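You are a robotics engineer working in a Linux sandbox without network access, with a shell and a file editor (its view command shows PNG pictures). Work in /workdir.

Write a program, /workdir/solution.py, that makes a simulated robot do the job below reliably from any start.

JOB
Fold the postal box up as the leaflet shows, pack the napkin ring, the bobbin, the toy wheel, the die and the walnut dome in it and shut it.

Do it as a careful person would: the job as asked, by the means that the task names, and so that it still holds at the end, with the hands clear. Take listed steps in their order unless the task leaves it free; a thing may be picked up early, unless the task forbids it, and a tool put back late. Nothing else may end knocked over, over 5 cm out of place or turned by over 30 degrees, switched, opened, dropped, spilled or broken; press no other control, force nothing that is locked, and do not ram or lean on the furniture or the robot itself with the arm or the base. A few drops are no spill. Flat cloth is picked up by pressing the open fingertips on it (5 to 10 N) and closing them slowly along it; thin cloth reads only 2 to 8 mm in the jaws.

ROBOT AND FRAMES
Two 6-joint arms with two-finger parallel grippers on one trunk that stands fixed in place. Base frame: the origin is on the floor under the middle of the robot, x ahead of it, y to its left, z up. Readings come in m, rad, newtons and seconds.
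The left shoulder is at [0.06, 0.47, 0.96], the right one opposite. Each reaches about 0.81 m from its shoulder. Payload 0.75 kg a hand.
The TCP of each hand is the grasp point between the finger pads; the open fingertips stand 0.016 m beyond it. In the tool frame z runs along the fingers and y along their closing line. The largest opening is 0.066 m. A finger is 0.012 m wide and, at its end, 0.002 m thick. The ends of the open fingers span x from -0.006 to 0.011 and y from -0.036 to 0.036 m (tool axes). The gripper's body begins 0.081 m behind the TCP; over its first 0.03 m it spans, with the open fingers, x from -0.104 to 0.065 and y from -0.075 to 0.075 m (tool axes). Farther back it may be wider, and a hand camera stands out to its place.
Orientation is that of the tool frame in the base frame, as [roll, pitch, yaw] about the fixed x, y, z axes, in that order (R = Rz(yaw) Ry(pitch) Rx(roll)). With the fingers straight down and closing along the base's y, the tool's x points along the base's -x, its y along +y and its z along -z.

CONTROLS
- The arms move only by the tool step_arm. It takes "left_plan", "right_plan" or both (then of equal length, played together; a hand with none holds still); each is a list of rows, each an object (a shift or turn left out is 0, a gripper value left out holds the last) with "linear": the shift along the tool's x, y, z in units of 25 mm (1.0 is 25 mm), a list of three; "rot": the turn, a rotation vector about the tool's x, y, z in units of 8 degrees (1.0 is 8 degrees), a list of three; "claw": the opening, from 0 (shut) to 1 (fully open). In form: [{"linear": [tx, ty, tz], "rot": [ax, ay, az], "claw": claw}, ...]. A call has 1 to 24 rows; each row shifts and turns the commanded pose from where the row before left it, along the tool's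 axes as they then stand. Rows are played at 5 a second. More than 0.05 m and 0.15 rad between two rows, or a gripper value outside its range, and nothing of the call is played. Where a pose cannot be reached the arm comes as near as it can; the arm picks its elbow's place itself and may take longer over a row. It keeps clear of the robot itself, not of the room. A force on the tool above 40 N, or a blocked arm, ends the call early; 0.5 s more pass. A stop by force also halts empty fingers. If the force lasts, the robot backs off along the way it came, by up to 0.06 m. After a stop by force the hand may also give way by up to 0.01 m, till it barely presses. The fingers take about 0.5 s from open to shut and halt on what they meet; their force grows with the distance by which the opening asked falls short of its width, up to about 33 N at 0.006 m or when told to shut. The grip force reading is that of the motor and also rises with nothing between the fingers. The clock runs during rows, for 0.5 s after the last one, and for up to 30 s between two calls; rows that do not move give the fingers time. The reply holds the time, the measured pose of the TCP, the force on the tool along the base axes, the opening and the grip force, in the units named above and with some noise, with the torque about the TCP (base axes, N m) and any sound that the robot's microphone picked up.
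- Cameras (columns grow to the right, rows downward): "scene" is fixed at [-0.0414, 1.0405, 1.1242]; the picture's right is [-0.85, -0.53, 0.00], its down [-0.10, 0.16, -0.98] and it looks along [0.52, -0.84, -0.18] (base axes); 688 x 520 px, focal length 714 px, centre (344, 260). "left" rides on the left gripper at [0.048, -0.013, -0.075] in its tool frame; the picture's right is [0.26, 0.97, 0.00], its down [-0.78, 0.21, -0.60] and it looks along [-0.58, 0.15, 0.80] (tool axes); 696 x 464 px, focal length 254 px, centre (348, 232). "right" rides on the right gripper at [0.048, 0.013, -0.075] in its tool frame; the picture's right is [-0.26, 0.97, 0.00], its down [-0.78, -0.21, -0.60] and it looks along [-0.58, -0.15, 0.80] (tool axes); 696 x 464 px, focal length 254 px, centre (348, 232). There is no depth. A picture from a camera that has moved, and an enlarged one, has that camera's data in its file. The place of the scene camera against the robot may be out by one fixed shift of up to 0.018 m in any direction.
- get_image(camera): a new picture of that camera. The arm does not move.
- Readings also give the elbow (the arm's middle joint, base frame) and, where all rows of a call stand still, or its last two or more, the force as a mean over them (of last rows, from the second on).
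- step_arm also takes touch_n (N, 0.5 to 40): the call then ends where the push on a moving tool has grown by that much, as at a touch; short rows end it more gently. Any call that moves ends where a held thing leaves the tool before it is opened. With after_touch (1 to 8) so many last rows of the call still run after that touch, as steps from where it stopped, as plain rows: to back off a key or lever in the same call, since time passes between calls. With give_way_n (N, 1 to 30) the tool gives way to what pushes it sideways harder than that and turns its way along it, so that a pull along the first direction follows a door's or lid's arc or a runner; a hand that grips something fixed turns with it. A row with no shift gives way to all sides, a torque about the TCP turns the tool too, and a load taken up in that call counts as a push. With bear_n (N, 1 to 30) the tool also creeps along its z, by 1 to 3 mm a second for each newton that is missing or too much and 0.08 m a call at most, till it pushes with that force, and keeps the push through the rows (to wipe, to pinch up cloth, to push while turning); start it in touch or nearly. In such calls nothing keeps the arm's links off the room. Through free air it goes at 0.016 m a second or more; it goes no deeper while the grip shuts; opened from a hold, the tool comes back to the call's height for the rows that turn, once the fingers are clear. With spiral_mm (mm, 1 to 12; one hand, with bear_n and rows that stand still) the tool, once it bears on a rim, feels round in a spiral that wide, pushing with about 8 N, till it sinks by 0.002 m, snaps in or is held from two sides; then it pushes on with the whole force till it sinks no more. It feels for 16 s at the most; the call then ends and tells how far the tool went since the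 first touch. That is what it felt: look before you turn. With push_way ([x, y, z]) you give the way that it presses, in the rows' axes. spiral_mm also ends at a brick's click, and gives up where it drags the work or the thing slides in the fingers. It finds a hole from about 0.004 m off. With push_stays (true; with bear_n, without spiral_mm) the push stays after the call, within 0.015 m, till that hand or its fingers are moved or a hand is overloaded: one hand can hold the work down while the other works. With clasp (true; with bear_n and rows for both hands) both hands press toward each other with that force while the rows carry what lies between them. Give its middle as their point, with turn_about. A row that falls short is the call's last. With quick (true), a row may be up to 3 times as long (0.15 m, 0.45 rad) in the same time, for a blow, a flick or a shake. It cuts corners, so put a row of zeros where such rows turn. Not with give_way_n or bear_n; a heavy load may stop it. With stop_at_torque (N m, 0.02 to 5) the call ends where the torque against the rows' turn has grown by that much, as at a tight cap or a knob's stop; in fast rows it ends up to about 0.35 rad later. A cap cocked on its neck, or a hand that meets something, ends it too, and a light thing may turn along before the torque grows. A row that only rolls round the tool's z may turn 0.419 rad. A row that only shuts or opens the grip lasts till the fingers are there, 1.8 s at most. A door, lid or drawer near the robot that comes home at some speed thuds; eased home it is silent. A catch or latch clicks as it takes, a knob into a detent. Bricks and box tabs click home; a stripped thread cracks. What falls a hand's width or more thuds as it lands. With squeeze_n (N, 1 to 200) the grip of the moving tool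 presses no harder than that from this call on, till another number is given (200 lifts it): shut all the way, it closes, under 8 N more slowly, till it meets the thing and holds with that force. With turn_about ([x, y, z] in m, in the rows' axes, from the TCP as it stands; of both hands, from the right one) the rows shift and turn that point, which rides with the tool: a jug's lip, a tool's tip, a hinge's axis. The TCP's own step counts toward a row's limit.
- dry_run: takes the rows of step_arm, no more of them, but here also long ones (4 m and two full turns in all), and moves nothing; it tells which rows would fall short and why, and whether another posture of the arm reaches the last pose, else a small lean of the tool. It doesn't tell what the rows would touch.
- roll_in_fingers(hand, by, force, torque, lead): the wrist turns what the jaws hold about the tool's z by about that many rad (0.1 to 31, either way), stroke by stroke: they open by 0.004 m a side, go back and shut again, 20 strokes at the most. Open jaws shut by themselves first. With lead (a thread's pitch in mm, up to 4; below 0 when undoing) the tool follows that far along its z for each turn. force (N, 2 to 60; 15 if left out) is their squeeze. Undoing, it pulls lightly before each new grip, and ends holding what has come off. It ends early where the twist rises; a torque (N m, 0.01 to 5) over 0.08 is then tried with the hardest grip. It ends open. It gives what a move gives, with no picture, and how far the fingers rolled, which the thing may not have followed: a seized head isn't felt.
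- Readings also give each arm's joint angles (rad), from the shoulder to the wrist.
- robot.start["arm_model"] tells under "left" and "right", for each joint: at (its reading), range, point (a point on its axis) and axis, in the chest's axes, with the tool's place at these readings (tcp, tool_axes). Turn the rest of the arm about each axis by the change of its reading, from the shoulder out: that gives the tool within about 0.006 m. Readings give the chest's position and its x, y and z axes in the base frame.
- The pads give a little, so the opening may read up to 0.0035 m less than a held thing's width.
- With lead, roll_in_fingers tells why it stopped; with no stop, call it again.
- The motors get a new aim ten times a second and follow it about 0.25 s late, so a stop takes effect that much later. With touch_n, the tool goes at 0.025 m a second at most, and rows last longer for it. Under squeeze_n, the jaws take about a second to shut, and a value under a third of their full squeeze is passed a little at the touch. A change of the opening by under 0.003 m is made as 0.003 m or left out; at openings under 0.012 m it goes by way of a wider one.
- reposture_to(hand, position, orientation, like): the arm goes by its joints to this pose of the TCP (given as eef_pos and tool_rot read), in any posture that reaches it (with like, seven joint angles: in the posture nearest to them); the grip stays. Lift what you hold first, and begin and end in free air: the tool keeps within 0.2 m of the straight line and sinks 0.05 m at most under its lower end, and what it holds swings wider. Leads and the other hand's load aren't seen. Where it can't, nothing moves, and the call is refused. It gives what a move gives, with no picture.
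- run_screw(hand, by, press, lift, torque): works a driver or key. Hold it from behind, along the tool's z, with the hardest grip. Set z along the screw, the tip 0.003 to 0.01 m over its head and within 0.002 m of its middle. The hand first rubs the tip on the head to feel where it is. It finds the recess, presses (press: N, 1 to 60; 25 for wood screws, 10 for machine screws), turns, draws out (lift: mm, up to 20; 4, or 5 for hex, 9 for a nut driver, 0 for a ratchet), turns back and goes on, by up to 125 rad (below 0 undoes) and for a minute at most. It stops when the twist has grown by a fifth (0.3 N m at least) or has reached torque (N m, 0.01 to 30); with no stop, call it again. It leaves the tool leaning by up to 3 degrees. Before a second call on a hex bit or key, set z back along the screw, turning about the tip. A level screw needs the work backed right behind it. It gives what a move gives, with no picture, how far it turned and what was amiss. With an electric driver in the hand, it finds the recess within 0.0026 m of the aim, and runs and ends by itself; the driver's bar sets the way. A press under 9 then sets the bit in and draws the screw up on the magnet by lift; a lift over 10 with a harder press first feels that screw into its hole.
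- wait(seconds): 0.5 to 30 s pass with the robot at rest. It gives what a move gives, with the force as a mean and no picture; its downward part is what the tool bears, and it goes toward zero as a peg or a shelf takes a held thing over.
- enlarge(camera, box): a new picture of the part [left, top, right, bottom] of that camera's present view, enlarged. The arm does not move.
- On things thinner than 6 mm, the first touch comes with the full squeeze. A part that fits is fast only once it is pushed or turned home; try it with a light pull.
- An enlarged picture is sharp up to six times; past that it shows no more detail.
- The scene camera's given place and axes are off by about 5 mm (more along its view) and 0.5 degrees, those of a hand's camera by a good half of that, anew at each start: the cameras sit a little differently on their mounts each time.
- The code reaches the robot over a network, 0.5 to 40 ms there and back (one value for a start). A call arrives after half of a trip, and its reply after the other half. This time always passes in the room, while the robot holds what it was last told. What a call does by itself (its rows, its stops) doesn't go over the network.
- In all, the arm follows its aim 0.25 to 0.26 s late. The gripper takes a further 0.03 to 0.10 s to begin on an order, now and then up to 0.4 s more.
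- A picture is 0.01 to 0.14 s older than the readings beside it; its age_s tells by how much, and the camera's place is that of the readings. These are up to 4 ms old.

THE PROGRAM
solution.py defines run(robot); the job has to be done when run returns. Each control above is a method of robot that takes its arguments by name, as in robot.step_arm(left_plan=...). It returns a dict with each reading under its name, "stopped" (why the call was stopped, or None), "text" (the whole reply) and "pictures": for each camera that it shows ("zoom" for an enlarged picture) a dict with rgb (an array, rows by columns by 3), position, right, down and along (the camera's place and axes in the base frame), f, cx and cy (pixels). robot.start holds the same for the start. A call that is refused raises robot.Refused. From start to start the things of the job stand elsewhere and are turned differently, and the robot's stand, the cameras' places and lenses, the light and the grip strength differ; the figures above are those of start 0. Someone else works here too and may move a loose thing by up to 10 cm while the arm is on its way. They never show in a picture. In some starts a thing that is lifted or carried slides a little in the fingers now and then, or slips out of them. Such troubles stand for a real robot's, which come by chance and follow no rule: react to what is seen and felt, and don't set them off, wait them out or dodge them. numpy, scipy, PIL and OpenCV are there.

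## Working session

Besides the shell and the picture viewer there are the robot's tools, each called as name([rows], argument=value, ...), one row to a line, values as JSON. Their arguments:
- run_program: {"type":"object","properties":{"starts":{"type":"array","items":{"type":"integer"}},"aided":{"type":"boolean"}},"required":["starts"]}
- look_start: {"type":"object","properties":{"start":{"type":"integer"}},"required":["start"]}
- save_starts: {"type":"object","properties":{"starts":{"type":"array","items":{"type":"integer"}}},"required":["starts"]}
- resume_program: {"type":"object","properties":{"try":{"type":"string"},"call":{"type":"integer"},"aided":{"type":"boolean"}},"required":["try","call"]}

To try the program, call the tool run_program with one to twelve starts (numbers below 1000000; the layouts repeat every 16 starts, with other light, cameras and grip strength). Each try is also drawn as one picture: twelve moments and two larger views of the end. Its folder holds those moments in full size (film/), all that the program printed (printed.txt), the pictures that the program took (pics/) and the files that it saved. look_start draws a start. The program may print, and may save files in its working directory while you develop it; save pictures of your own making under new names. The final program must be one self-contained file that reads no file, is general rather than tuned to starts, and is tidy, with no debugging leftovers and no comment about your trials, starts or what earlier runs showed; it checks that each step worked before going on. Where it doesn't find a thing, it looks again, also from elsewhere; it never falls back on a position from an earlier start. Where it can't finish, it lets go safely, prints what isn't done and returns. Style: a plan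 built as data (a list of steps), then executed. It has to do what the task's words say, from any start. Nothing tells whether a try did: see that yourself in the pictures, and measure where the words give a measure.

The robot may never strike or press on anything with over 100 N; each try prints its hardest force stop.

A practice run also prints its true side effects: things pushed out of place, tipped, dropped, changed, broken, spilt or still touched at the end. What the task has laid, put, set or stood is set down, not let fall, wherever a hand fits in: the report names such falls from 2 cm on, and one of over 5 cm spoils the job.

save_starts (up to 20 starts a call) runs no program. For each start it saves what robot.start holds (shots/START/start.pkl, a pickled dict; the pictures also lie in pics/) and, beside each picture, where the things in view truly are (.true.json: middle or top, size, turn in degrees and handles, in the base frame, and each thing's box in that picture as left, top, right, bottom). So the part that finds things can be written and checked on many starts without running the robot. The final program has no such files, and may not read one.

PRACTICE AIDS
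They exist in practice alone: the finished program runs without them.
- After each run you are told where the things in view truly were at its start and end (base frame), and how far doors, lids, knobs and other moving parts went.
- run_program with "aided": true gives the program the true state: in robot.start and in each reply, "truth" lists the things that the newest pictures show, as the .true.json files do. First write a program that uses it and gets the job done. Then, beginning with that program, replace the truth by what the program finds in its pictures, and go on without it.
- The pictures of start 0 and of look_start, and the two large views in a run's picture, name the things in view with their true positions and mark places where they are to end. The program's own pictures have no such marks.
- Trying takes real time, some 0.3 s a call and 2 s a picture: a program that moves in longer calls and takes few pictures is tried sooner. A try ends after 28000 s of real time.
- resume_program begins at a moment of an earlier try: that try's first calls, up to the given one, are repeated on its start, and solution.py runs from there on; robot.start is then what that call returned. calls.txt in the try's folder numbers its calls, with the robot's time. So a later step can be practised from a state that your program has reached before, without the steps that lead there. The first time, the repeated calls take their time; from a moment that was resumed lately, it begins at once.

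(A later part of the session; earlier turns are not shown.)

```bash
cd /workdir; cat src/g_survey.py src/h_things.py
```

```text
# ---------------------------------------------------------------- finding the box and the table

CELL = 4 * MM
SHAPE = 100                                                     # half the side of a shape's mask, cells
GRID = np.stack([*np.meshgrid(np.arange(-0.1, 1.1, CELL), np.arange(-0.9, 0.9, CELL), indexing="ij")], -1)
GRID = np.dstack([GRID, np.full(GRID.shape[:2], TABLE)])


def on_table(view, c, R, image):
    """An image as it lies on the table's plane, and which cells of it the picture shows."""
    px, depth = project(view.pic, c, R, GRID)
    mx, my = px.astype("f4").transpose(2, 0, 1)
    hidden = cv2.remap(view.hidden, mx, my, cv2.INTER_NEAREST, borderValue=1)
    mx[depth < 0.02] = -9
    return cv2.remap(image, mx, my, cv2.INTER_LINEAR), (hidden == 0) & (depth > 0.02)


def best_spot(evidence, shapes, allowed):
    """The best (score, cell, key) at which a shape covers evidence and has none round it. Shapes are masks by key."""
    rows, columns = (np.flatnonzero(allowed.any(k)) for k in (1, 0))
    window, best = np.s_[rows[0]:rows[-1] + 1, columns[0]:columns[-1] + 1], (-1, None, None)
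    padded = cv2.copyMakeBorder(evidence.astype("f4"), *[SHAPE] * 4, cv2.BORDER_CONSTANT)
    padded = padded[rows[0]:rows[-1] + 1 + 2 * SHAPE, columns[0]:columns[-1] + 1 + 2 * SHAPE]
    for key, mask in shapes:
        ring = grown(mask, 5) - mask
        pattern = (mask / max(mask.sum(), 1) - ring / max(ring.sum(), 1)).astype("f4") / 2
        score = np.where(allowed[window], cv2.matchTemplate(padded, pattern, cv2.TM_CCORR), -1)
        if score.max() > best[0]:
            best = score.max(), GRID[window].reshape(-1, 3)[score.argmax(), :2], key
    return best


def shape(polygons):
    mask = np.zeros((2 * SHAPE + 1,) * 2, "u1")
    for pts in polygons:
        cv2.fillPoly(mask, [np.round((pts[:, 1::-1] / CELL + SHAPE) * 8).astype("i4")], 1, shift=3)
    return mask


def search_box(view, c, R, angles, near, span, swing):
    """The box's place, within a span and a swing of another, that fits a picture best; with a score up to 1."""
    def shadow(heading):
        t, B = box_frame([*near[:2], heading])
        pts = [(PANELS[name]["poly"] @ E[:, :2].T + at) @ B.T + t for name, (E, at) in frames.items()]
        return heading, shape(c - t + (p - c) * ((c[2] - TABLE) / np.maximum(c[2] - p[:, 2:], 0.02)) for p in pts)

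    frames, step = panel_frames(angles), 3 if swing < 90 else 6
    headings = near[2] + np.arange(-swing, swing + 1, step) * DEG
    allowed = np.linalg.norm(GRID[..., :2] - near[:2], axis=2) <= span
    score, at, heading = best_spot(on_table(view, c, R, view.evidence)[0], map(shadow, headings), allowed)
    return score, np.r_[at, heading]


def finger_mask(view, arm, opening):
    """Where a hand's fingers are in its picture."""
    pts = fingers_at(np.zeros(3), np.eye(3), opening)
    return view.drawn(*arm.mount, np.split(pts, 2))


def overlook(world, hand, pts, worth, reach, lowest=0.0):
    """Go where a hand's camera shows the most of these points of the table. Gives the view and how well each shows."""
    arm, best = world.arms[hand], (0, None, None)
    screens = ROBOT + world.obstacles(hand)[len(world.fixed):]
    near = world.vantages(hand, worth @ pts / worth.sum(), reach, (0, 15, 30, 45), lowest)
    for pose, far in near[::len(near) // 150 + 1]:
        c, R = world.camera(hand, pose)
        px, depth = project(arm.view.pic, c, R, pts)
        x, y = np.clip(px, 0, arm.view.size - 1).astype(int).T
        shows = (px > 15).all(1) & (px < arm.view.size - 15).all(1) & (depth > 0) & (arm.view.hidden[y, x] == 0)
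        shows &= distance(c + (pts - c)[:, None] * np.linspace(0.5, 0.93, 6)[:, None], screens).min(1) > 0
        shows = shows * ramp((c[2] - TABLE) / np.linalg.norm(pts - c, axis=1), 0.45, 0.9)
        best = max(best, (shows @ worth / worth.sum() / (1 + 0.08 * far), pose, shows), key=lambda option: option[0])
    if best[1] is None:
        return None, 0 * worth
    world.travel(hand, best[1])
    return View(world.picture(hand)), best[2]


def first_looks(world):
    """Find the blank and look the table over from high above, since nothing else is known yet."""
    for hand, arm in world.arms.items():
        pic = world.robot.start["pictures"][hand]
        arm.mount, arm.view = fit_mount(pic, hand, arm.width)[0], View(pic)
        arm.view.hidden = grown(finger_mask(arm.view, arm, OPEN), 12)
        arm.swing([arm.q - [0, 0.25, 0, 0, 0, 0], arm.joints_for(*rest_pose(hand)[:2])])
    world.place[:] = 0.4, 0, 0
    world.search_scene()
    t, B = box_frame(world.place)
    away = np.sign(B[0, 1])                                     # the side of the blank that is far from the robot
    world.fixed = ROBOT + [block((-1, away * 0.2, 0), (1, away, 1), B, t), block((-1, -1, 0), (1, 1, 0.01), B, t)]
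    pts = np.array([(u, v * away, 0) for u in np.arange(-0.3, 0.6, 0.05) for v in np.arange(-0.2, 0.35, 0.05)])
    blank, views = (np.abs(pts[:, 1]) < 0.13) & (pts[:, 0] < 0.2), []
    near, far = sorted(HANDS, key=lambda hand: np.linalg.norm(shoulder(hand) - t))
    worth = 1 + 2.0 * blank + 2.0 * (np.hypot(pts[:, 0] - 0.2, pts[:, 1] - 0.2 * away) < 0.11)
    for hand in (near, near, far, near, far):
        if len(views) < 3:
            world.rest(world.arms[hand].other.hand)
            view, shows = overlook(world, hand, placed(pts, *box_frame(world.place)), worth + 0.7 * blank, 0.44, 1.05)
            if view and world.match(hand, view):
                views.append((hand, world.arms[hand].q, view))
            worth = worth * (1 - 0.9 * shows)
    if not views:
        raise Failed("the blank can't be made out")
    return views


def table_map(world, views):
    """For each cell of the table's plane: 1 if a view shows the table's blue, -1 if not; and the blue's slope."""
    t, B = box_frame(world.place)
    blank = shape((PANELS[name]["poly"] @ E[:, :2].T + at) @ B.T for name, (E, at) in panel_frames(world.angles).items())
    blank = cv2.warpAffine(blank, np.c_[np.eye(2), (t - GRID[0, 0])[1::-1] / CELL - SHAPE], GRID.shape[1::-1])
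    found, slope = np.full(blank.shape, np.nan), np.zeros(GRID.shape)
    for hand, q, view in views:
        rgb = np.log(cv2.GaussianBlur(view.pic["rgb"].astype("f4"), (0, 0), 1.5) + 4)
        blue, shown = on_table(view, *world.camera(hand, world.arms[hand].pose(q)), rgb @ np.float32([-1, -1, 2]))
        beside = blue[shown & (grown(blank, 7) > grown(blank, 2))]
        if len(beside):
            blue = np.clip(blue - np.percentile(beside, 65), -0.35, 0)
            found = np.fmax(found, np.where(shown, 2 * ramp(blue, -0.22, -0.08) - 1, np.nan))
            slope[..., :2] += np.dstack(np.gradient(blue)) * (grown(~shown | blank, 2) == 0)[..., None]
    return np.where(grown(blank, 2), 0, np.nan_to_num(found)), slope


def edge_towards(pts, slope, way, least, most):
    """How clearly, and how far out in a direction, the blue ends along a straight line."""
    drop = np.histogram(pts @ way, np.arange(least, most, CELL), weights=-slope @ way)[0]
    drop = np.convolve(drop, np.hanning(7), "same")
    return drop.max(), least + (drop.argmax() + 0.5) * CELL


def find_room(world, views):
    """The table's edges, the wall behind it, what stands beyond its ends, and the leaflet."""
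    (found, slope), (t, B) = table_map(world, views), box_frame(world.place)
    close = slope.any(2) & (np.abs((GRID - t) @ B) < (0.75, 0.55, 1)).all(2)
    pts, slope, away = (GRID - t)[close], slope[close], np.sign(B[0, 1])

    def edges(angle):
        along, across = level(angle), level(angle + np.pi / 2) * away
        return np.array([edge_towards(pts, slope, *line) for line in (
            (-across, 0.06, 0.35), (across, 0.24, 0.5), (along, 0.25, 0.75), (-along, 0.3, 0.75))]).T

    angle = max(world.place[2] + np.arange(-25, 25.1, 0.5) * DEG, key=lambda a: edges(a)[0].sum())
    (clear, (before, behind, *ends)), depth = edges(angle), 0.48
    behind = behind if clear[1] > 10 and abs(before + behind - depth) < 0.05 else depth - before
    ends = [sign * (end if sure > 10 else 0.6) for sign, end, sure in zip((-1, 1), ends[::-1], clear[:1:-1])]
    B, low, high = turn(UP * angle), -away * before, away * behind
    world.table = block((ends[0], low, -0.2), (ends[1], high, 0.3), B, t)
    world.fixed = ROBOT + [block((-2, high, -0.3), (2, high + away, 2), B, t)]
    world.fixed += [block((end + sign * 0.01, low, -1), (end + sign, high, 0.11), B, t) for end, sign in zip(ends, (-1, 1))]
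    foot = np.array([(-0.21, 0, 0), (0.21, 0, 0), (0.21, 0.06, 0), (-0.21, 0.06, 0)])
    headings = angle + (away < 0) * np.pi + np.arange(-12, 13) * DEG
    depth = (GRID - t) @ B[:, 1] * away
    score, at, heading = best_spot(-found, [(a, shape([foot @ turn(UP * a).T])) for a in headings],
                                   (depth > 0.1) & (depth < behind - 0.05) & (np.abs((GRID - t) @ B[:, 0]) < 0.3))
    world.fixed.append(block((-0.21, -0.15, 0), (0.21, 0, 0.31), turn(UP * (heading + np.pi)) @ turn(X_ * 32 * DEG), np.r_[at, TABLE]))
    note_room(found, angle, before, behind, ends, score, at, heading)


# ---------------------------------------------------------------- finding the things

PROFILES = {"napkin ring": [((16, 0), (19, 0), (21, 9), (21, 19), (19, 28), (16, 28))],     # radius and height, mm
            "bobbin": [((17, 0), (17, 3)), ((11, 0), (11, 32)), ((17, 29), (17, 32))],
            "toy wheel": [((20.5, 0), (20.5, 16)), ((8, 0), (8, 20))],
            "die": [((21, 0), (21, 30))],
            "walnut dome": [((20, 0), (20, 12), (16, 21), (10, 28))]}
LOOKS = {"napkin ring": (-0.6, 0.24, -1.5), "bobbin": (-0.04, 0.57, -0.14), "toy wheel": (0.22, 0.2, -0.1),
         "die": (0.22, 0.16, 0), "walnut dome": (-0.24, 0.3, -0.1)}                         # as Search.looks gives them


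def circle(step, start=0.0):
    return np.array([level(start + a * DEG) for a in range(0, 361, step)])


def item_bodies(name, at, floor=TABLE):
    """A thing's convex parts."""
    rim = circle(90, at[2] + np.pi / 4) if name == "die" else circle(20)
    arcs = [rim[k:k + 3] for k in range(0, 18, 2)] if name == "napkin ring" else [rim]
    return [np.vstack([(arc * radius + UP * height) * MM for radius, height in part]) + np.r_[at[:2], floor]
            for part in PROFILES[name] for arc in arcs]


class Search:
    """A hand's picture, prepared for finding the named things on the table or on the card."""

    def __init__(self, world, hand, view, names, q=None):
        arm, self.world, self.view = world.arms[hand], world, view
        self.camera, corners = world.camera(hand, arm.pose(q)), np.array(list(product((-1, 1), repeat=3)))
        solids = world.fixed + world.other_arm(hand) * (q is None)
        known = [np.maximum(c + corners * half @ R.T, (-9, -9, TABLE)) for c, R, half, _ in solids]
        for name, at in {**world.items, **world.packed}.items():
            known += item_bodies(name, at) * (name not in names)
        card = view.mask(*world.to_box(self.camera), world.angles, 1)
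        known = grown(view.drawn(*self.camera, known), 4) | grown(card, 4) & grown(1 - card, 4)
        known |= grown(finger_mask(view, arm, arm.width if q is None else OPEN), 12)
        known[:8] = known[-8:] = known[:, :8] = known[:, -8:] = 1
        foreign, plain = ramp(view.warmth, -0.3, -0.05), (card > known) & (view.warmth > 0.3)
        if plain.any():
            red = np.log(cv2.GaussianBlur(view.pic["rgb"].astype("f4"), (0, 0), 1.5) + 4) @ np.float32([1, -1.6, 0.6])
            red, pale = red - np.median(red[plain]), np.percentile(view.warmth[plain], 30) - view.warmth
            glow = ramp(view.light / np.median(view.light[plain]), 1.1, 1.3) * ramp(-pale, 0.08, 0.14)
            foreign = np.where(card, np.max([ramp(red, 0.04, 0.08), ramp(pale, 0.05, 0.11), glow], 0), foreign)
        self.evidence = (2 * foreign - 1) * (1 - known)

    def window(self, name, at):
        """The part of the picture round a thing, with the thing's silhouette and a band round it."""
        mask = self.view.drawn(*self.camera, item_bodies(name, at))
        x, y, width, height = cv2.boundingRect(mask)
        band = max(2, (width + height) // 18)
        part = np.s_[max(y - band, 0):y + height + band, max(x - band, 0):x + width + band]
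        return part, mask[part] > 0, grown(mask[part], band) > mask[part]

    def score(self, name, at):
        part, mask, band = self.window(name, at)
        return (self.evidence[part][mask].sum() - self.evidence[part][band].sum()) / max(mask.sum() + band.sum(), 60)

    def fit(self, name, at, steps=(6, 3, 1.5, 0.7)):
        """The place near another where a thing's silhouette fits best, and how well (up to 1)."""
        turns = np.arange(0, 90 if name == "die" else 1, 15) * DEG
        best = max((self.score(name, np.r_[at[:2], yaw]), *at[:2], yaw) for yaw in turns)
        moves = np.diag([MM, MM, 2.5 * DEG])[:2 + (name == "die")]
        for step in steps:
            for _ in range(4):
                best, last = max(best, *((self.score(name, to), *to) for to in best[1:] + step * np.r_[moves, -moves])), best
                if best == last:
                    break
        return best[0], np.array(best[1:])

    def looks(self, name, at):
        """A thing's brightness against the table's, its warmth, and the brightness of its top's middle against the rest."""
        part, mask, band = self.window(name, at)
        light, warmth, known = np.log(self.view.light[part] + 4), self.view.warmth[part], self.evidence[part] != 0
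        top = self.view.drawn(*self.camera, [np.r_[at[:2], TABLE + ITEMS[name][1] * MM] + 8 * MM * circle(60)])[part] > 0
        own = np.percentile(light[mask & known], 75)
        return own - np.percentile(light[band], 80), np.median(warmth[mask & known]), np.median(light[top]) - own if top.any() else 0

    def judge(self, names, near):
        """For each name: how badly it suits the blob at a place, how well its silhouette fits, and where."""
        fits = [(name, *self.fit(name, near, (6, 3, 1.5))) for name in names]
        unlike = [np.subtract(self.looks(name, at), LOOKS[name]) ** 2 @ (12, 70, 4) if score > 0.3 else 9 for name, score, at in fits]
        return [(25 * (1 - score) + min(cost, 9), score, at) for cost, (_, score, at) in zip(unlike, fits)]

    def sightings(self, names):
        """What is made of each blob."""
        plane = on_table(self.view, self.camera[0] - UP * 0.014, self.camera[1], self.evidence)[0]
        free = (distance(GRID, [self.world.table]) < -0.008) & (distance(GRID + UP * 0.014, self.world.fixed) > 0.008)
        for _ in range(len(ITEMS) + 3):
            score, at, _ = best_spot(plane, [(0, shape([circle(20) * 0.02]))], free)
            if score < 0.3:
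                break
            free &= np.linalg.norm(GRID[..., :2] - at, axis=2) > 0.03
            yield self.judge(names, at)


def identify(world, names, sightings, least=0.55):
    """Give the things the sightings that suit them best. Gives the names that are left without a good one."""
    blobs = []
    for best, sighting in sorted(((min(fits, key=lambda fit: fit[0]), fits) for fits in sightings), key=lambda both: both[0][0]):
        if all(np.linalg.norm((best[2] - at)[:2]) > 0.03 for at, _ in blobs):
            blobs.append((best[2], sighting))
    costs = np.array([[fit[0] for fit in sighting] for _, sighting in blobs]).reshape(-1, len(names))
    fits = {names[j]: blobs[i][1][j] for i, j in zip(*linear_sum_assignment(costs))}
    note_items(world, fits)
    world.items.update({name: at for name, (_, score, at) in fits.items() if score > least})
    return [name for name in names if name not in fits or fits[name][1] <= least]


def find_items(world, names, near=None):
    """Look for these things round where they were last seen, or else near a place, and then all over the table."""
    pts = GRID[::8, ::8].reshape(-1, 3)
    pts = pts[(distance(pts, [world.table]) < -0.01) & (distance(pts + UP * 0.02, world.fixed) > 0.01)]
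    unseen, sightings, missing = np.ones(len(pts)), [], names
    for attempt, least in enumerate((0.72, 0.66, 0.6, 0.55, 0.5, 0.45, 0.45)):
        last = np.array([world.items.get(name, near)[:2] for name in missing])
        hands = sorted(HANDS, key=lambda hand: np.linalg.norm(shoulder(hand)[:2] - last.mean(0)) + 0.1 * (hand == "left"))
        hand, apart = hands[attempt % 3 == 2], np.linalg.norm(pts[:, None, :2] - last, axis=2)
        world.rest(world.arms[hand].other.hand)
        worth = unseen * np.exp(-apart / (0.04 + 0.025 * attempt)).sum(1)
        view, shows = overlook(world, hand, pts, worth, 0.28 + 0.02 * attempt, TABLE + 0.13)
        unseen *= 1 - 0.85 * shows
        if view:
            world.match(hand, view, searches=())
            sightings += Search(world, hand, view, names).sightings(names)
        missing = identify(world, names, sightings, least)
        if not missing:
            break
    for name in names:
        if name in world.items and world.boxed(world.items[name]):
            world.packed[name] = world.items.pop(name)
        elif name in missing:
            raise Failed(f"the {name} is not to be seen")


def spot(world, hand, name):
    """Measure a thing's place from close by. If it is gone, or is another thing, find all anew."""
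    was, names = world.items[name], list(world.items)
    search = Search(world, hand, View(world.picture(hand)), [name])
    score, at = search.fit(name, was)
    costs = {other: fit[0] for other, fit in zip(names, search.judge(names, at))}
    note_spot(world, name, score, at, costs)
    if score > 0.55 and costs[name] < min(costs.values()) + 3:
        world.items[name] = at
    else:
        find_items(world, names)
        raise Moved(f"the {name} was not where it had been seen")


def survey(world):
    """Find everything, and with that the errors of both arms."""
    views, names = first_looks(world), list(ITEMS)
    for hand in (views[-1][0], world.arms[views[-1][0]].other.hand, None):
        world.items = {}
        find_room(world, views)
        identify(world, names, [fits for by, q, view in views for fits in Search(world, by, view, names, q).sightings(names)])
        if hand:
            world.rest(world.arms[hand].other.hand)
            world.inspect(hand)
    find_items(world, names, world.to_base((X_ * 0.3, np.eye(3)))[0])
```

```bash
cd /workdir; cat src/k_items.py src/l_plan.py
```

```text
# ---------------------------------------------------------------- carrying the things

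GRIPS = {"napkin ring": (15, 7), "bobbin": (28, 10), "toy wheel": (12, 5), "die": (17, 7),
         "walnut dome": (10, 3)}                                # height of the hold and the tips' way past it, mm
LEANS = (0, 12, -12, 24, -24, 34, -34, 42, -42, 49, -49)
YAWS = np.arange(0, 360, 15) * DEG


def holding(name, at, lean, yaws, floor=TABLE):
    """Tool poses that hold a thing standing at a place, closing along each of the yaws."""
    R = box_frame(np.outer(yaws, UP))[1] @ axes(-UP, X_) @ turn(Y_ * lean * DEG)
    height, past = np.array(GRIPS[name]) * MM
    return np.asarray(at)[..., None, :2] @ np.eye(2, 3) + UP * (floor + height) + R @ (UP * past - TIP), R


def hovering(p, R):
    """Where the tool waits over a hold, with the thing in its camera's sight."""
    return p + UP * 0.04 - R[..., 2] * 0.025


def hold_scores(world, hand, name, at, lean, yaws, opening, floor=TABLE):
    """How well a hand can hold a thing at a place, at each yaw; 1 is ample."""
    p, R = holding(name, at, lean, yaws, floor)
    p, R = np.stack([p, hovering(p, R)], 1), np.stack([R, R], 1)
    q = world.arms[hand].joints_for(p, R)
    score = np.minimum(joint_margin(q) / 0.12, 1.3)
    i = np.flatnonzero(score > 0)
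    if len(i):
        solids = world.obstacles(hand, but=name, arms=False, thick=HALF)
        gaps = [distance(placed(BODY, p[i], R[i]), solids) / 0.02, distance(fingers_at(p[i], R[i], opening), solids) / 0.006,
                (distance(link_points(hand, q[i], p[i], R[i]), solids) - 0.035) / 0.02,
                (placed(CORNERS, p[i], R[i])[..., 2] - TABLE) / 0.02]
        score[i] = np.min([score[i], *(gap.min((1, 2)) for gap in gaps)], 0)
    return score - (lean / 75) ** 2


def pick_yaws(world, name):
    """The ways in which the fingers may close on a thing, and what each costs. They set a die square by themselves."""
    if name != "die":
        return YAWS, 0
    askew = np.tile([0, 8, -8, 16, -16], 4)
    return world.items[name][2] + (np.repeat(range(0, 360, 90), 5) + askew) * DEG, (askew / 28) ** 2


def picks(world, name):
    """The scores and yaws of each hand and lean that can pick a thing up."""
    found, (yaws, cost) = {}, pick_yaws(world, name)
    for hand, lean in product(HANDS, LEANS):
        score = hold_scores(world, hand, name, world.items[name], lean, yaws, min(OPEN, ITEMS[name][0] * MM + 0.022)) - cost
        if score.max() > 0:
            found[hand, lean] = score, yaws
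    return found


def transport(world, name, options, to, floor=TABLE):
    """The best (score, hand, lean, yaw at the thing, yaw at the place) to bring a thing to a place."""
    best = (0, None)
    for (hand, lean), (first, yaws) in options.items():
        if first.max() > best[0]:
            second = hold_scores(world, hand, name, to, lean, YAWS, ITEMS[name][0] * MM + 0.008, floor)
            arm = world.arms[hand]
            qa, qb = (np.nan_to_num(arm.joints_for(*holding(name, at, lean, y)))
                      for at, y in ((world.items[name], yaws), (to, YAWS)))
            score = np.minimum(first[:, None], second) - 0.06 * np.abs(qa[:, None] - qb).max(2)
            score -= 0.01 * np.abs(qa - arm.goal).max(1)[:, None]
            i, j = np.unravel_index(score.argmax(), score.shape)
            if score[i, j] > best[0]:
                best = score[i, j], hand, lean, yaws[i], YAWS[j]
    return best if best[1] else None


def carry(world, name, to, slot=None):
    """Bring a thing to a place on the table, or to a slot in the box. If that fails, it is set down where it was."""
    width, floor = ITEMS[name][0] * MM, TABLE + 2 * HALF * (slot is not None)
    choice = transport(world, name, picks(world, name), to, floor)
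    if choice is None:
        raise Failed(f"no hand can bring the {name} there")
    _, hand, lean, yaw, last_yaw = choice
    arm, was, low = world.arms[hand], world.items[name].copy(), 0.0

    def pose(at, yaw, level_of, up=0.0):
        p, R = holding(name, at, lean, [yaw], level_of)
        return p[0] + UP * (up + low), R[0]

    def set_down(at, yaw, level_of):
        arm.move([pose(at, yaw, level_of, 12 * MM)], free=True)
        arm.move([pose(at, yaw, level_of, -MM)], step=3 * MM)
        arm.load = None
        arm.grip(min(OPEN, arm.width + 0.009), squeeze_n=200)
        world.items[name] = np.r_[at[:2], yaw]
        if world.boxed(at):
            world.packed[name] = world.items.pop(name)
        p, R = pose(at, yaw, level_of)
        arm.move([(p + UP * 0.035, R), (hovering(p, R), R)], step=10 * MM)
        note(world, arm, "left " + name, 2)

    world.rest(arm.other.hand)
    p, R = pose(was, yaw, TABLE)
    world.travel(hand, (hovering(p, R), R, OPEN))
    spot(world, hand, name)
    at = world.items[name]
    if np.linalg.norm((at - was)[:2]) > 15 * MM:
        raise Moved(f"the {name} has moved")
    if name == "die":
        askew = wrap(4 * (at[2] - yaw)) / 4
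        yaw += askew - np.clip(askew, -16 * DEG, 16 * DEG)
    arm.move([(*pose(at, yaw, TABLE, 0.03), min(OPEN, width + 0.022))], free=True)
    arm.move([pose(at, yaw, TABLE)], free=True)
    arm.grip(0, squeeze_n=18)
    note(world, arm, "took " + name, 2)
    if not width - 14 * MM < arm.width < width + 6 * MM:
        raise Failed(f"the {name} is not in the fingers")
    low, arm.load = arm.pose()[0][2] - pose(at, yaw, TABLE)[0][2], (name, arm.width)
    try:
        world.ferry(hand, name, pose(at, yaw, TABLE), pose(to, last_yaw, TABLE), 0.05 * (slot is not None))
        if slot is not None:
            heading = world.place[2]
            world.look(hand, held=[body + arm.tip() * UP - UP * (TABLE + GRIPS[name][0] * MM) for body in item_bodies(name, arm.tip())])
            to, last_yaw = world.to_base((np.r_[slot, 0], np.eye(3)))[0], last_yaw + world.place[2] - heading
        set_down(to, last_yaw, floor)
    except Failed:
        if name in world.items:
            world.items[name] = np.r_[arm.tip()[:2], 0]
        if arm.load:
            arm.opening, (p, R) = 0.0, arm.pose()
            arm.move([(p * [1, 1, 0] + UP * pose(at, yaw, TABLE, 0.053)[0][2], R)])
            world.ferry(hand, name, raised(arm.pose(), -0.053), pose(at, yaw, TABLE), 0)
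            set_down(at, yaw, TABLE)
        raise
    return hand


class Pack:
    """Set a thing down in the box. The things stand like the five on a die, so the fingers fit between them."""

    tries, panels = 5, ()
    SLOTS = {"napkin ring": (-38, -34), "bobbin": (-3, 0), "toy wheel": (-38, 34), "die": (32, -34), "walnut dome": (32, 34)}
    COUNTER = 0.165, 0                                          # where a far thing is stood to be taken anew

    def __init__(self, name):
        self.name, self.what, self.slot = name, f"pack the {name}", np.array(self.SLOTS[name]) * MM
        self.direct = frozenset()                               # the hands and leans that can fetch it from where it is

    def done(self, world):
        return self.name in world.packed

    def result(self, angles):
        return angles

    def ways(self, angles):
        before = list(self.SLOTS.items())[:list(ITEMS).index(self.name)]
        walls, ways = panel_solids(angles, 2.5 * MM), []
        others = walls + [item_solid(name, np.array(slot) * MM, HALF) for name, slot in before]

        def clear(at, floor):
            poses = [(lean, (p, R, (ITEMS[self.name][0] + 8) * MM)) for lean in LEANS
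                     for p, R in zip(*holding(self.name, at, lean, YAWS[::2], floor))]
            found = [Way([raised(pose, 0.06), pose], (lean / 70) ** 2, [(*at, 0)], lean=lean) for lean, pose in poses]
            return [way for way in found if way.room(walls) > 6 * MM and way.room((), others) > MM]

        counter = clear(self.COUNTER, -HALF)
        for way, hand in product(clear(self.slot, HALF), HANDS):
            again = [other for other in counter if other.lean == way.lean and np.allclose(other.R, way.R)]
            if (hand, way.lean) in self.direct:
                ways.append(copy(way))
            elif again and abs(way.lean) < 30:
                ways.append(Way([way.pose(0), way.pose(1), again[0].pose(1)], way.cost + 0.4, again[0].support,
                                helpers=[(counter, np.arange(len(counter)))]))
            else:
                continue
            ways[-1].role = hand
        return ways

    def do(self, world, way, planner):
        others = [world.point_in_box(np.r_[at[:2], 0])[:2] for at in world.packed.values()] + [(1, 1)]
        slots = np.array([self.SLOTS[self.name], *self.SLOTS.values(), *product(range(-50, 41, 5), range(-45, 46, 5))]) * MM
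        slot = slots[np.minimum(cKDTree(others).query(slots)[0], 0.044).argmax()]
        to = world.to_base((np.r_[slot, 0], np.eye(3)))[0]
        if (transport(world, self.name, picks(world, self.name), to, TABLE + 2 * HALF) or [0])[0] < ENOUGH / 2:
            planner.bring_nearer(self.name, to)
        carry(world, self.name, to, slot)


# ---------------------------------------------------------------- where the box has to lie for each step

ENOUGH = 0.15                                                   # the least score at which a way is taken


def fitness(way, hand, places, world, solids):
    """How well a hand can go a way with the box at each place; 1 is ample room in the joints and all round."""
    t, B = box_frame(places)
    fit = np.full(len(places), -1.0)
    wrists = placed(way.p - 0.2 * way.R[..., 2], t, B) - shoulder(hand)
    i = np.flatnonzero((wrists ** 2).sum(2).max(1) < 0.602 ** 2)
    if len(i):
        p, R = placed(way.p, t[i], B[i]), B[i, None] @ way.R
        q = inverse(hand, p, R)
        fit[i] = np.minimum(joint_margin(q) / 0.12, -distance(placed(way.support, t[i], B[i]), [world.table]).max(1) / 0.012)
        p, R, q, i = (part[fit[i] > 0] for part in (p, R, q, i))
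    if len(i):
        gaps = np.minimum(distance(placed(way.outline, t[i], B[i]), solids).min(1),
                          distance(link_points(hand, q, p, R), solids).min((1, 2)) - 0.035)
        fit[i] = np.minimum(fit[i], gaps / 0.015)
    return np.minimum(fit, 1.3) - way.cost


def best_ways(ways, places, world, solids):
    """For each place the best score, and the numbers of that way, of its hand and of the other hand's ways."""
    front = int(level(world.place[2]) @ (shoulder("right") - shoulder("left")) > 0)
    best, choice, known = np.full(len(places), -1.0), np.zeros((len(places), 4), int), {}
    for k in np.argsort([way.cost for way in ways]):
        way = ways[k]
        if not all(len(suit) for _, suit in way.helpers):
            continue
        for h in {None: (0, 1), "left": (0,), "right": (1,), "front": (front,), "back": (1 - front,)}[way.role]:
            i = np.flatnonzero(best < 1.3 - way.cost)
            score, picked = fitness(way, HANDS[h], places[i], world, solids), np.tile([k, h, 0, 0], (len(i), 1))
            for n, (holders, suit) in enumerate(way.helpers):
                if (h, n) not in known:
                    known[h, n] = np.array([fitness(other, HANDS[1 - h], places, world, solids) for other in holders])
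                scores = known[h, n][suit][:, i]
                score, picked[:, 2 + n] = np.minimum(score, scores.max(0)) + 0.01 * score, suit[scores.argmax(0)]
            better = score > best[i]
            best[i[better]], choice[i[better]] = score[better], picked[better]
    return best, choice


def chosen(ways, choice):
    way = ways[choice[0]]
    way.hand, way.holders = HANDS[choice[1]], [holders[k] for (holders, _), k in zip(way.helpers, choice[2:])]
    for holder in way.holders:
        holder.hand = HANDS[1 - choice[1]]
    return way


def card_points(angles):
    """Points along the card's cut edges and over its panels, box frame."""
    frames = panel_frames(angles)
    grid = np.array(list(product(np.arange(-320, 180, 30), np.arange(-120, 121, 30)))) * MM
    return np.vstack([edge_points(angles, slice(None, None, 6))[0]] + [
        grid[inside(PANELS[name]["poly"], grid)] @ R[:, :2].T + t for name, (R, t) in frames.items()])


def lying(stages, places, world):
    """How well the card lies at each place, at all these angles: clear of what stands round it, its base on the table."""
    t, B = box_frame(places)
    base = np.c_[PANELS["base"]["poly"], np.zeros(4)]
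    pts = np.unique(np.vstack([card_points(angles) for angles in stages]).round(4), axis=0)
    return np.minimum(distance(placed(pts, t, B), world.fixed).min(1) / 0.012,
                      -distance(placed(base, t, B), [world.table]).max(1) / 0.01)


def stages_of(step, angles):
    """The card's angles before a step, half way and after it."""
    after = step.result(angles)
    return [angles, {name: (angles[name] + after[name]) / 2 for name in angles}, after]


def low_points(angles, ways=()):
    """Where the card and the hands come as low as the things stand, box frame."""
    pts = np.vstack([card_points(angles), *(way.outline for way in ways)])
    return pts[pts[:, 2] < 0.042]


class Planner:
    """Chooses a place of the box for each step, gets it there, and clears the things out of its way."""

    def __init__(self, world):
        self.world, self.known, self.tables, self.reaches = world, {}, {}, {}
        self.passed_on = set()
        centre, axes_of, half, _ = world.table

        def grid(margin, *steps):
            spans = (np.arange(margin - size, size - margin, step) for size, step in zip(half, steps))
            return centre[:2] + np.array(list(product(*spans))) @ axes_of[:2, :2].T

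        square = np.arctan2(*axes_of[1::-1, 0])
        square += np.pi * (abs(wrap(square - world.place[2])) > np.pi / 2)
        headings = {round(wrap(square + a * DEG - world.place[2]) / (4 * DEG)) for a in (-10, 0, 10)} | {0}
        places = np.array([(*spot, world.place[2] + k * 4 * DEG) for spot in grid(0.08, 0.02, 0.012) for k in headings])
        near = np.min([np.linalg.norm(places[:, :2] - shoulder(hand)[:2], axis=1) for hand in HANDS], 0) < 0.7
        self.places = places[near & (lying([dict.fromkeys(NAMES[1:], 90 * DEG)], places, world) > 0.5)]
        spots = grid(0.04, 0.02, 0.02)
        free = distance(np.c_[spots, np.full(len(spots), TABLE + 0.045)], world.fixed) > 0.045
        self.spots = spots[free & (np.linalg.norm(spots - world.place[:2] - 0.25 * level(square)[:2], axis=1) < 0.45)]

    def ways(self, step, angles):
        key = step, getattr(step, "direct", None), *(round(a / (6 * DEG)) for a in angles.values())
            self.known[key] = step.ways(angles)

    def scores(self, step, angles, places, slack=0.0):
        """The step's ways, with the best score and the choice among them at each place."""
        ways, lies = self.ways(step, angles), lying(stages_of(step, angles), places, self.world) + slack
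        score, choice = np.full(len(lies), -1.0), np.zeros((len(lies), 4), int)
        score[lies > 0], choice[lies > 0] = best_ways(ways, places[lies > 0], self.world, self.world.fixed)
        return ways, np.minimum(score, lies), choice

    def room_left(self, ways, choice, angles, places, names):
        """How far the card and the hand stay from each of these things, at each place."""
        t, B = box_frame(places)
        at = np.einsum("kni,nij->nkj", np.array([self.world.items[name] for name in names]).reshape(-1, 1, 3) - t, B)
        gaps = cKDTree(low_points(angles)[:, :2]).query(at[..., :2])[0]
        for k in np.unique(choice[:, 0]):
            pts, i = ways[k].outline[ways[k].outline[:, 2] < 0.042, :2], choice[:, 0] == k
            gaps[i] = np.minimum(gaps[i], cKDTree(pts).query(at[i, :, :2])[0])
        return gaps

    def route(self, steps, stuck=()):
        """For each step a place of the box, the way that suits there, the card's angles and the cost."""
        world, places, names = self.world, np.vstack([self.world.place, self.places]), list(self.world.items)
        moved = np.array(list(product((0, 1), repeat=len(names))), bool).reshape(2 ** len(names), -1)
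        value = (0.4 * moved.sum(1) ** 2 + moved @ [50 * (name in stuck) for name in names])[:, None]
        last = np.zeros(1, int)
        angles, stages, stay, loaded = world.angles, [], True, bool(world.packed)
        for step in steps:
            if isinstance(step, Pack) and step.name in names:
                step.direct = frozenset(key for key, (score, _) in picks(world, step.name).items() if score.max() > ENOUGH)
            key = step, getattr(step, "direct", None)
            if key not in self.tables:
                self.tables[key] = angles, *self.scores(step, angles, self.places)
            planned, ways, score, choice = self.tables[key]
            here = self.scores(step, planned if stages else angles, places[:1], 0.5) if stay else (ways, [-1], choice[:1])
            score, choice, stay = np.r_[here[1], score], np.vstack([here[2], choice]), here[1][0] > ENOUGH
            i = np.flatnonzero(score >= min(ENOUGH, score.max()))
            cost = np.where(score[i] > ENOUGH, (1.3 - np.minimum(score[i], 1.3)) ** 3, 20)
            gaps = np.vstack([self.room_left(w, choice[k], angles, places[k], names) + slack
                              for w, k, slack in ((here[0], i[i == 0], 0.008), (ways, i[i > 0], 0))])
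            apart = np.linalg.norm(places[last, None, :2] - places[i, :2], axis=2)
            spin = np.abs(wrap(places[last, None, 2] - places[i, 2]))
            moving = np.where(spin <= 1.8 * apart, 0.8 + 2 * apart + spin, 30) * (last[:, None] != i) * (1 + loaded)
            total = value[:, :, None].astype("f4") + moving.astype("f4")
            value = total.min(1) + cost + 40 * (~moved @ (gaps < 0.04).T)
            stages.append((i, total.argmin(1), cost, (here[0], ways), choice, angles))
            angles, last = step.result(angles), i
            if isinstance(step, Pack):
                moved, loaded = moved | (np.array(names) == step.name), True
        (subset, k), route = np.unravel_index(value.argmin(), value.shape), []
        for i, before, cost, ways, choice, angles in stages[::-1]:
            route.insert(0, (places[i[k]], ways[int(i[k] > 0)], choice[i[k]], angles, cost[k]))
            k = before[subset, k]
        return route

    def taken(self, route):
        """The table's ground that the card and the low parts of the hands need along a route."""
        last = self.world.place
        pts = [placed(low_points(self.world.angles), *box_frame(last))]
        for place, ways, choice, angles, _ in route:
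            pts.append(placed(low_points(angles, [ways[choice[0]]]), *box_frame(place)))
            between = np.linspace(last, place, int(np.linalg.norm((place - last)[:2]) / 0.03) + 2)[1:-1]
            pts += list(placed(low_points(angles), *box_frame(between)))
            last = place
        return cKDTree(np.vstack(pts)[:, :2])

    def reach(self, hand, lean):
        """How well a hand, at a lean, can hold a thing on each spot of the bare table."""
        if (hand, lean) not in self.reaches:
            p, R = holding("walnut dome", self.spots, lean, YAWS)
            score = np.minimum(joint_margin(inverse(hand, p, R)[..., None, :]) / 0.12, 1.3)
            i, j = np.nonzero(score > 0)
            score[i, j] = np.minimum(score[i, j], distance(placed(CORNERS, p[i, j], R[j]), self.world.fixed).min(1) / 0.02)
            self.reaches[hand, lean] = score.max(1) - (lean / 75) ** 2
        return self.reaches[hand, lean]

    def free_spots(self, name, ground):
        others = np.array([at[:2] for other, at in self.world.items.items() if other != name] + [(9, 9)])
        return (np.linalg.norm(self.spots[:, None] - others, axis=2).min(1) > 0.068) & (ground.query(self.spots)[0] > 0.048)

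    def stand(self, name, merit, onward):
        """Stand a thing on the spot of the highest merit that it can be brought to and taken on from."""
        world, best = self.world, (0, None)
        options, was = picks(world, name), world.items[name]
        can = np.max([np.minimum(score.max(), self.reach(*key)) for key, (score, _) in options.items()] + [0 * merit], 0)
        merit = np.where((can > 0) & (merit > 0), merit + np.minimum(can, 0.6), 0) - np.linalg.norm(self.spots - was[:2], axis=1)
        for k in np.argsort(-merit)[:40]:
            choice = merit[k] > 0 and best[0] < 0.5 and transport(world, name, options, self.spots[k])
            if choice:
                world.items[name] = np.r_[self.spots[k], choice[4]]
                best = max(best, (min(choice[0], onward()), k), key=lambda option: option[0])
                world.items[name] = was
        return best[1] is not None and carry(world, name, self.spots[best[1]])

    def park(self, name, ground):
        """Stand a thing off this ground, or else where the other hand can take it there."""
        def easily():
            return max((score.max() - abs(lean) / 150 for (_, lean), (score, _) in picks(self.world, name).items()), default=0)

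        keys, free = list(product(HANDS, LEANS)), self.free_spots(name, ground)
        handy = np.max([self.reach(*key) - abs(key[1]) / 100 for key in keys], 0) * free
        if self.stand(name, handy, easily):
            return True
        if name in self.passed_on:
            return False
        self.passed_on.add(name)
        tried = picks(self.world, name)
        onward = np.max([np.minimum(self.reach(*key), np.minimum(self.reach(*key), handy).max())
                         for key in keys if key not in tried] + [0 * handy], 0)
        return self.stand(name, onward * self.free_spots(name, self.taken([])), easily)

    def bring_nearer(self, name, to):
        """Stand a thing where a hand can take it on to a place in the box."""
        def onward():
            return (transport(world, name, picks(world, name), to, floor) or [0])[0]

        world, floor = self.world, TABLE + 2 * HALF
        merit = np.max([np.minimum(self.reach(hand, lean), hold_scores(
            world, hand, name, to, lean, YAWS, ITEMS[name][0] * MM + 0.008, floor).max()) for hand, lean in product(HANDS, LEANS)], 0)
        self.stand(name, merit * self.free_spots(name, self.taken([])), onward)

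    def drag(self, to):
        """Press both fingertips on the card and slide it to a place, or as far that way as one hand can."""
        world, ways = self.world, []
        start, walls = world.place.copy(), panel_solids(world.angles, 5 * MM)
        held = [item_solid(name, np.r_[world.point_in_box(np.r_[at[:2], 0])[:2]], HALF) for name, at in world.packed.items()]
        spots = [(u, v) for u in (0, 35, -35) for v in (0, 35, -35)]
        spots += [(-180, 0), (-240, 0)] * (bend(world.angles, "back wall") < 3)
        for (u, v), yaw, lean, opening in product(spots, range(0, 360, 45), (0, 15, -15, 30, -30, 42, -42), (56, 8)):
            if opening > 8 or held:
                R = axes(-UP, level(yaw * DEG)) @ turn(Y_ * lean * DEG)
                at = np.array([u, v, 1.5 + 4.8 * abs(sin(lean))]) * MM
                pose = at - R @ TIP, R, opening * MM
                tips = [at * [1, 1, 0] + s * R[:, 1] * opening * MM / 2 for s in (1, -1)]
                way = Way([raised(pose, 0.06), pose], (lean / 60) ** 2 + np.hypot(u + 40, v) / 900 + (opening < 56) / 4, tips)
                if way.room(walls, walls + held) > 0:
                    ways.append(way)
        across = world.table[1][:2, 1]
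        sideways = np.r_[across * ((to - start)[:2] @ across), 0]
        for corner in (to, start + sideways, to - sideways):
            path = np.linspace(start, corner, 7)
            lies = lying([world.angles], path, world)
            if lies.min() > min(lies[0], lies[-1], 0.6) - 0.2 and np.linalg.norm((corner - start)[:2]) > 0.01:
                break
        else:
            path = np.linspace(start, to, 7)
        solids = world.fixed + [item_solid(*item) for item in world.items.items()]
        scores = np.array([[np.minimum.accumulate(fitness(way, hand, path, world, solids)) for hand in HANDS] for way in ways])
        if not ways or scores[..., 1].max() <= ENOUGH:
            raise Failed("no hand can slide the box")
        merit = np.where(scores > ENOUGH, scores + np.arange(7), -1)[..., 1:]
        k, h, far = np.unravel_index(merit.argmax(), merit.shape)
        self.slide(ways[k], world.arms[HANDS[h]], path[far + 1])

    def slide(self, way, arm, end):
        world, start = self.world, self.world.place.copy()
        world.rest(HANDS[arm.hand == "left"])
        world.travel(arm.hand, world.to_base(way.pose(0)))
        world.look(arm.hand)
        if np.linalg.norm((world.place - start)[:2]) > 0.025:
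            return
        start = world.place.copy()
        pose = world.to_base(way.pose(1))
        arm.move([raised(pose, 10 * MM)], step=12 * MM, free=True)
        arm.move([pose], step=4 * MM, rest=0)
        arm.bear(pose, 14)
        first, length = arm.tip(), np.linalg.norm((end - start)[:2])
        pull = np.r_[unit((end - start)[:2]), 0] * 5
        for part in np.array_split(np.linspace(start, end, int(length / 0.012) + 5)[1:], int(length / 0.06) + 1):
            arm.press([(t + B @ way.p[1], B @ way.R[1]) for t, B in zip(*box_frame(part))], 14, step=14 * MM, shove=pull)
            note(world, arm, "drag")
        share = (arm.tip() - first)[:2] @ (end - start)[:2] / length ** 2
        p, R = arm.pose()
        arm.move([(p + UP * 0.015, R), (p + UP * 0.08, R, OPEN)], step=15 * MM)
        world.shift(start + (end - start) * np.clip(share, 0, 1.1))
        world.disturbed(4 * MM + 0.05 * length, 3 * DEG)
        world.inspect(arm.hand)

    def prepare(self, steps):
        """Make the first of these steps possible, and give the way to do it."""
        world, stuck = self.world, set()
        for _ in range(16):
            route = self.route(steps, stuck)
            place, ways, choice, _, cost = route[0]
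            report(world, route)
            if cost > 10:
                raise Failed("there is no place for the box where the hands can do this")
            now, moving = self.taken(route[:1]), (place != world.place).any()
            in_way = [name for name, at in world.items.items() if now.query(at[:2])[0] < 0.03 + 0.008 * moving
                      and name not in stuck and (moving or not isinstance(steps[0], Pack))]
            if in_way:
                in_way.sort(key=lambda name: -max((score.max() for score, _ in picks(world, name).values()), default=0))
                ground = self.taken(route)
                stuck = set() if any(self.park(name, ground) for name in in_way) else stuck | set(in_way)
            elif moving:
                self.drag(place)
            else:
                return chosen(ways, choice)
        raise Failed("the box could not be brought into place")
```

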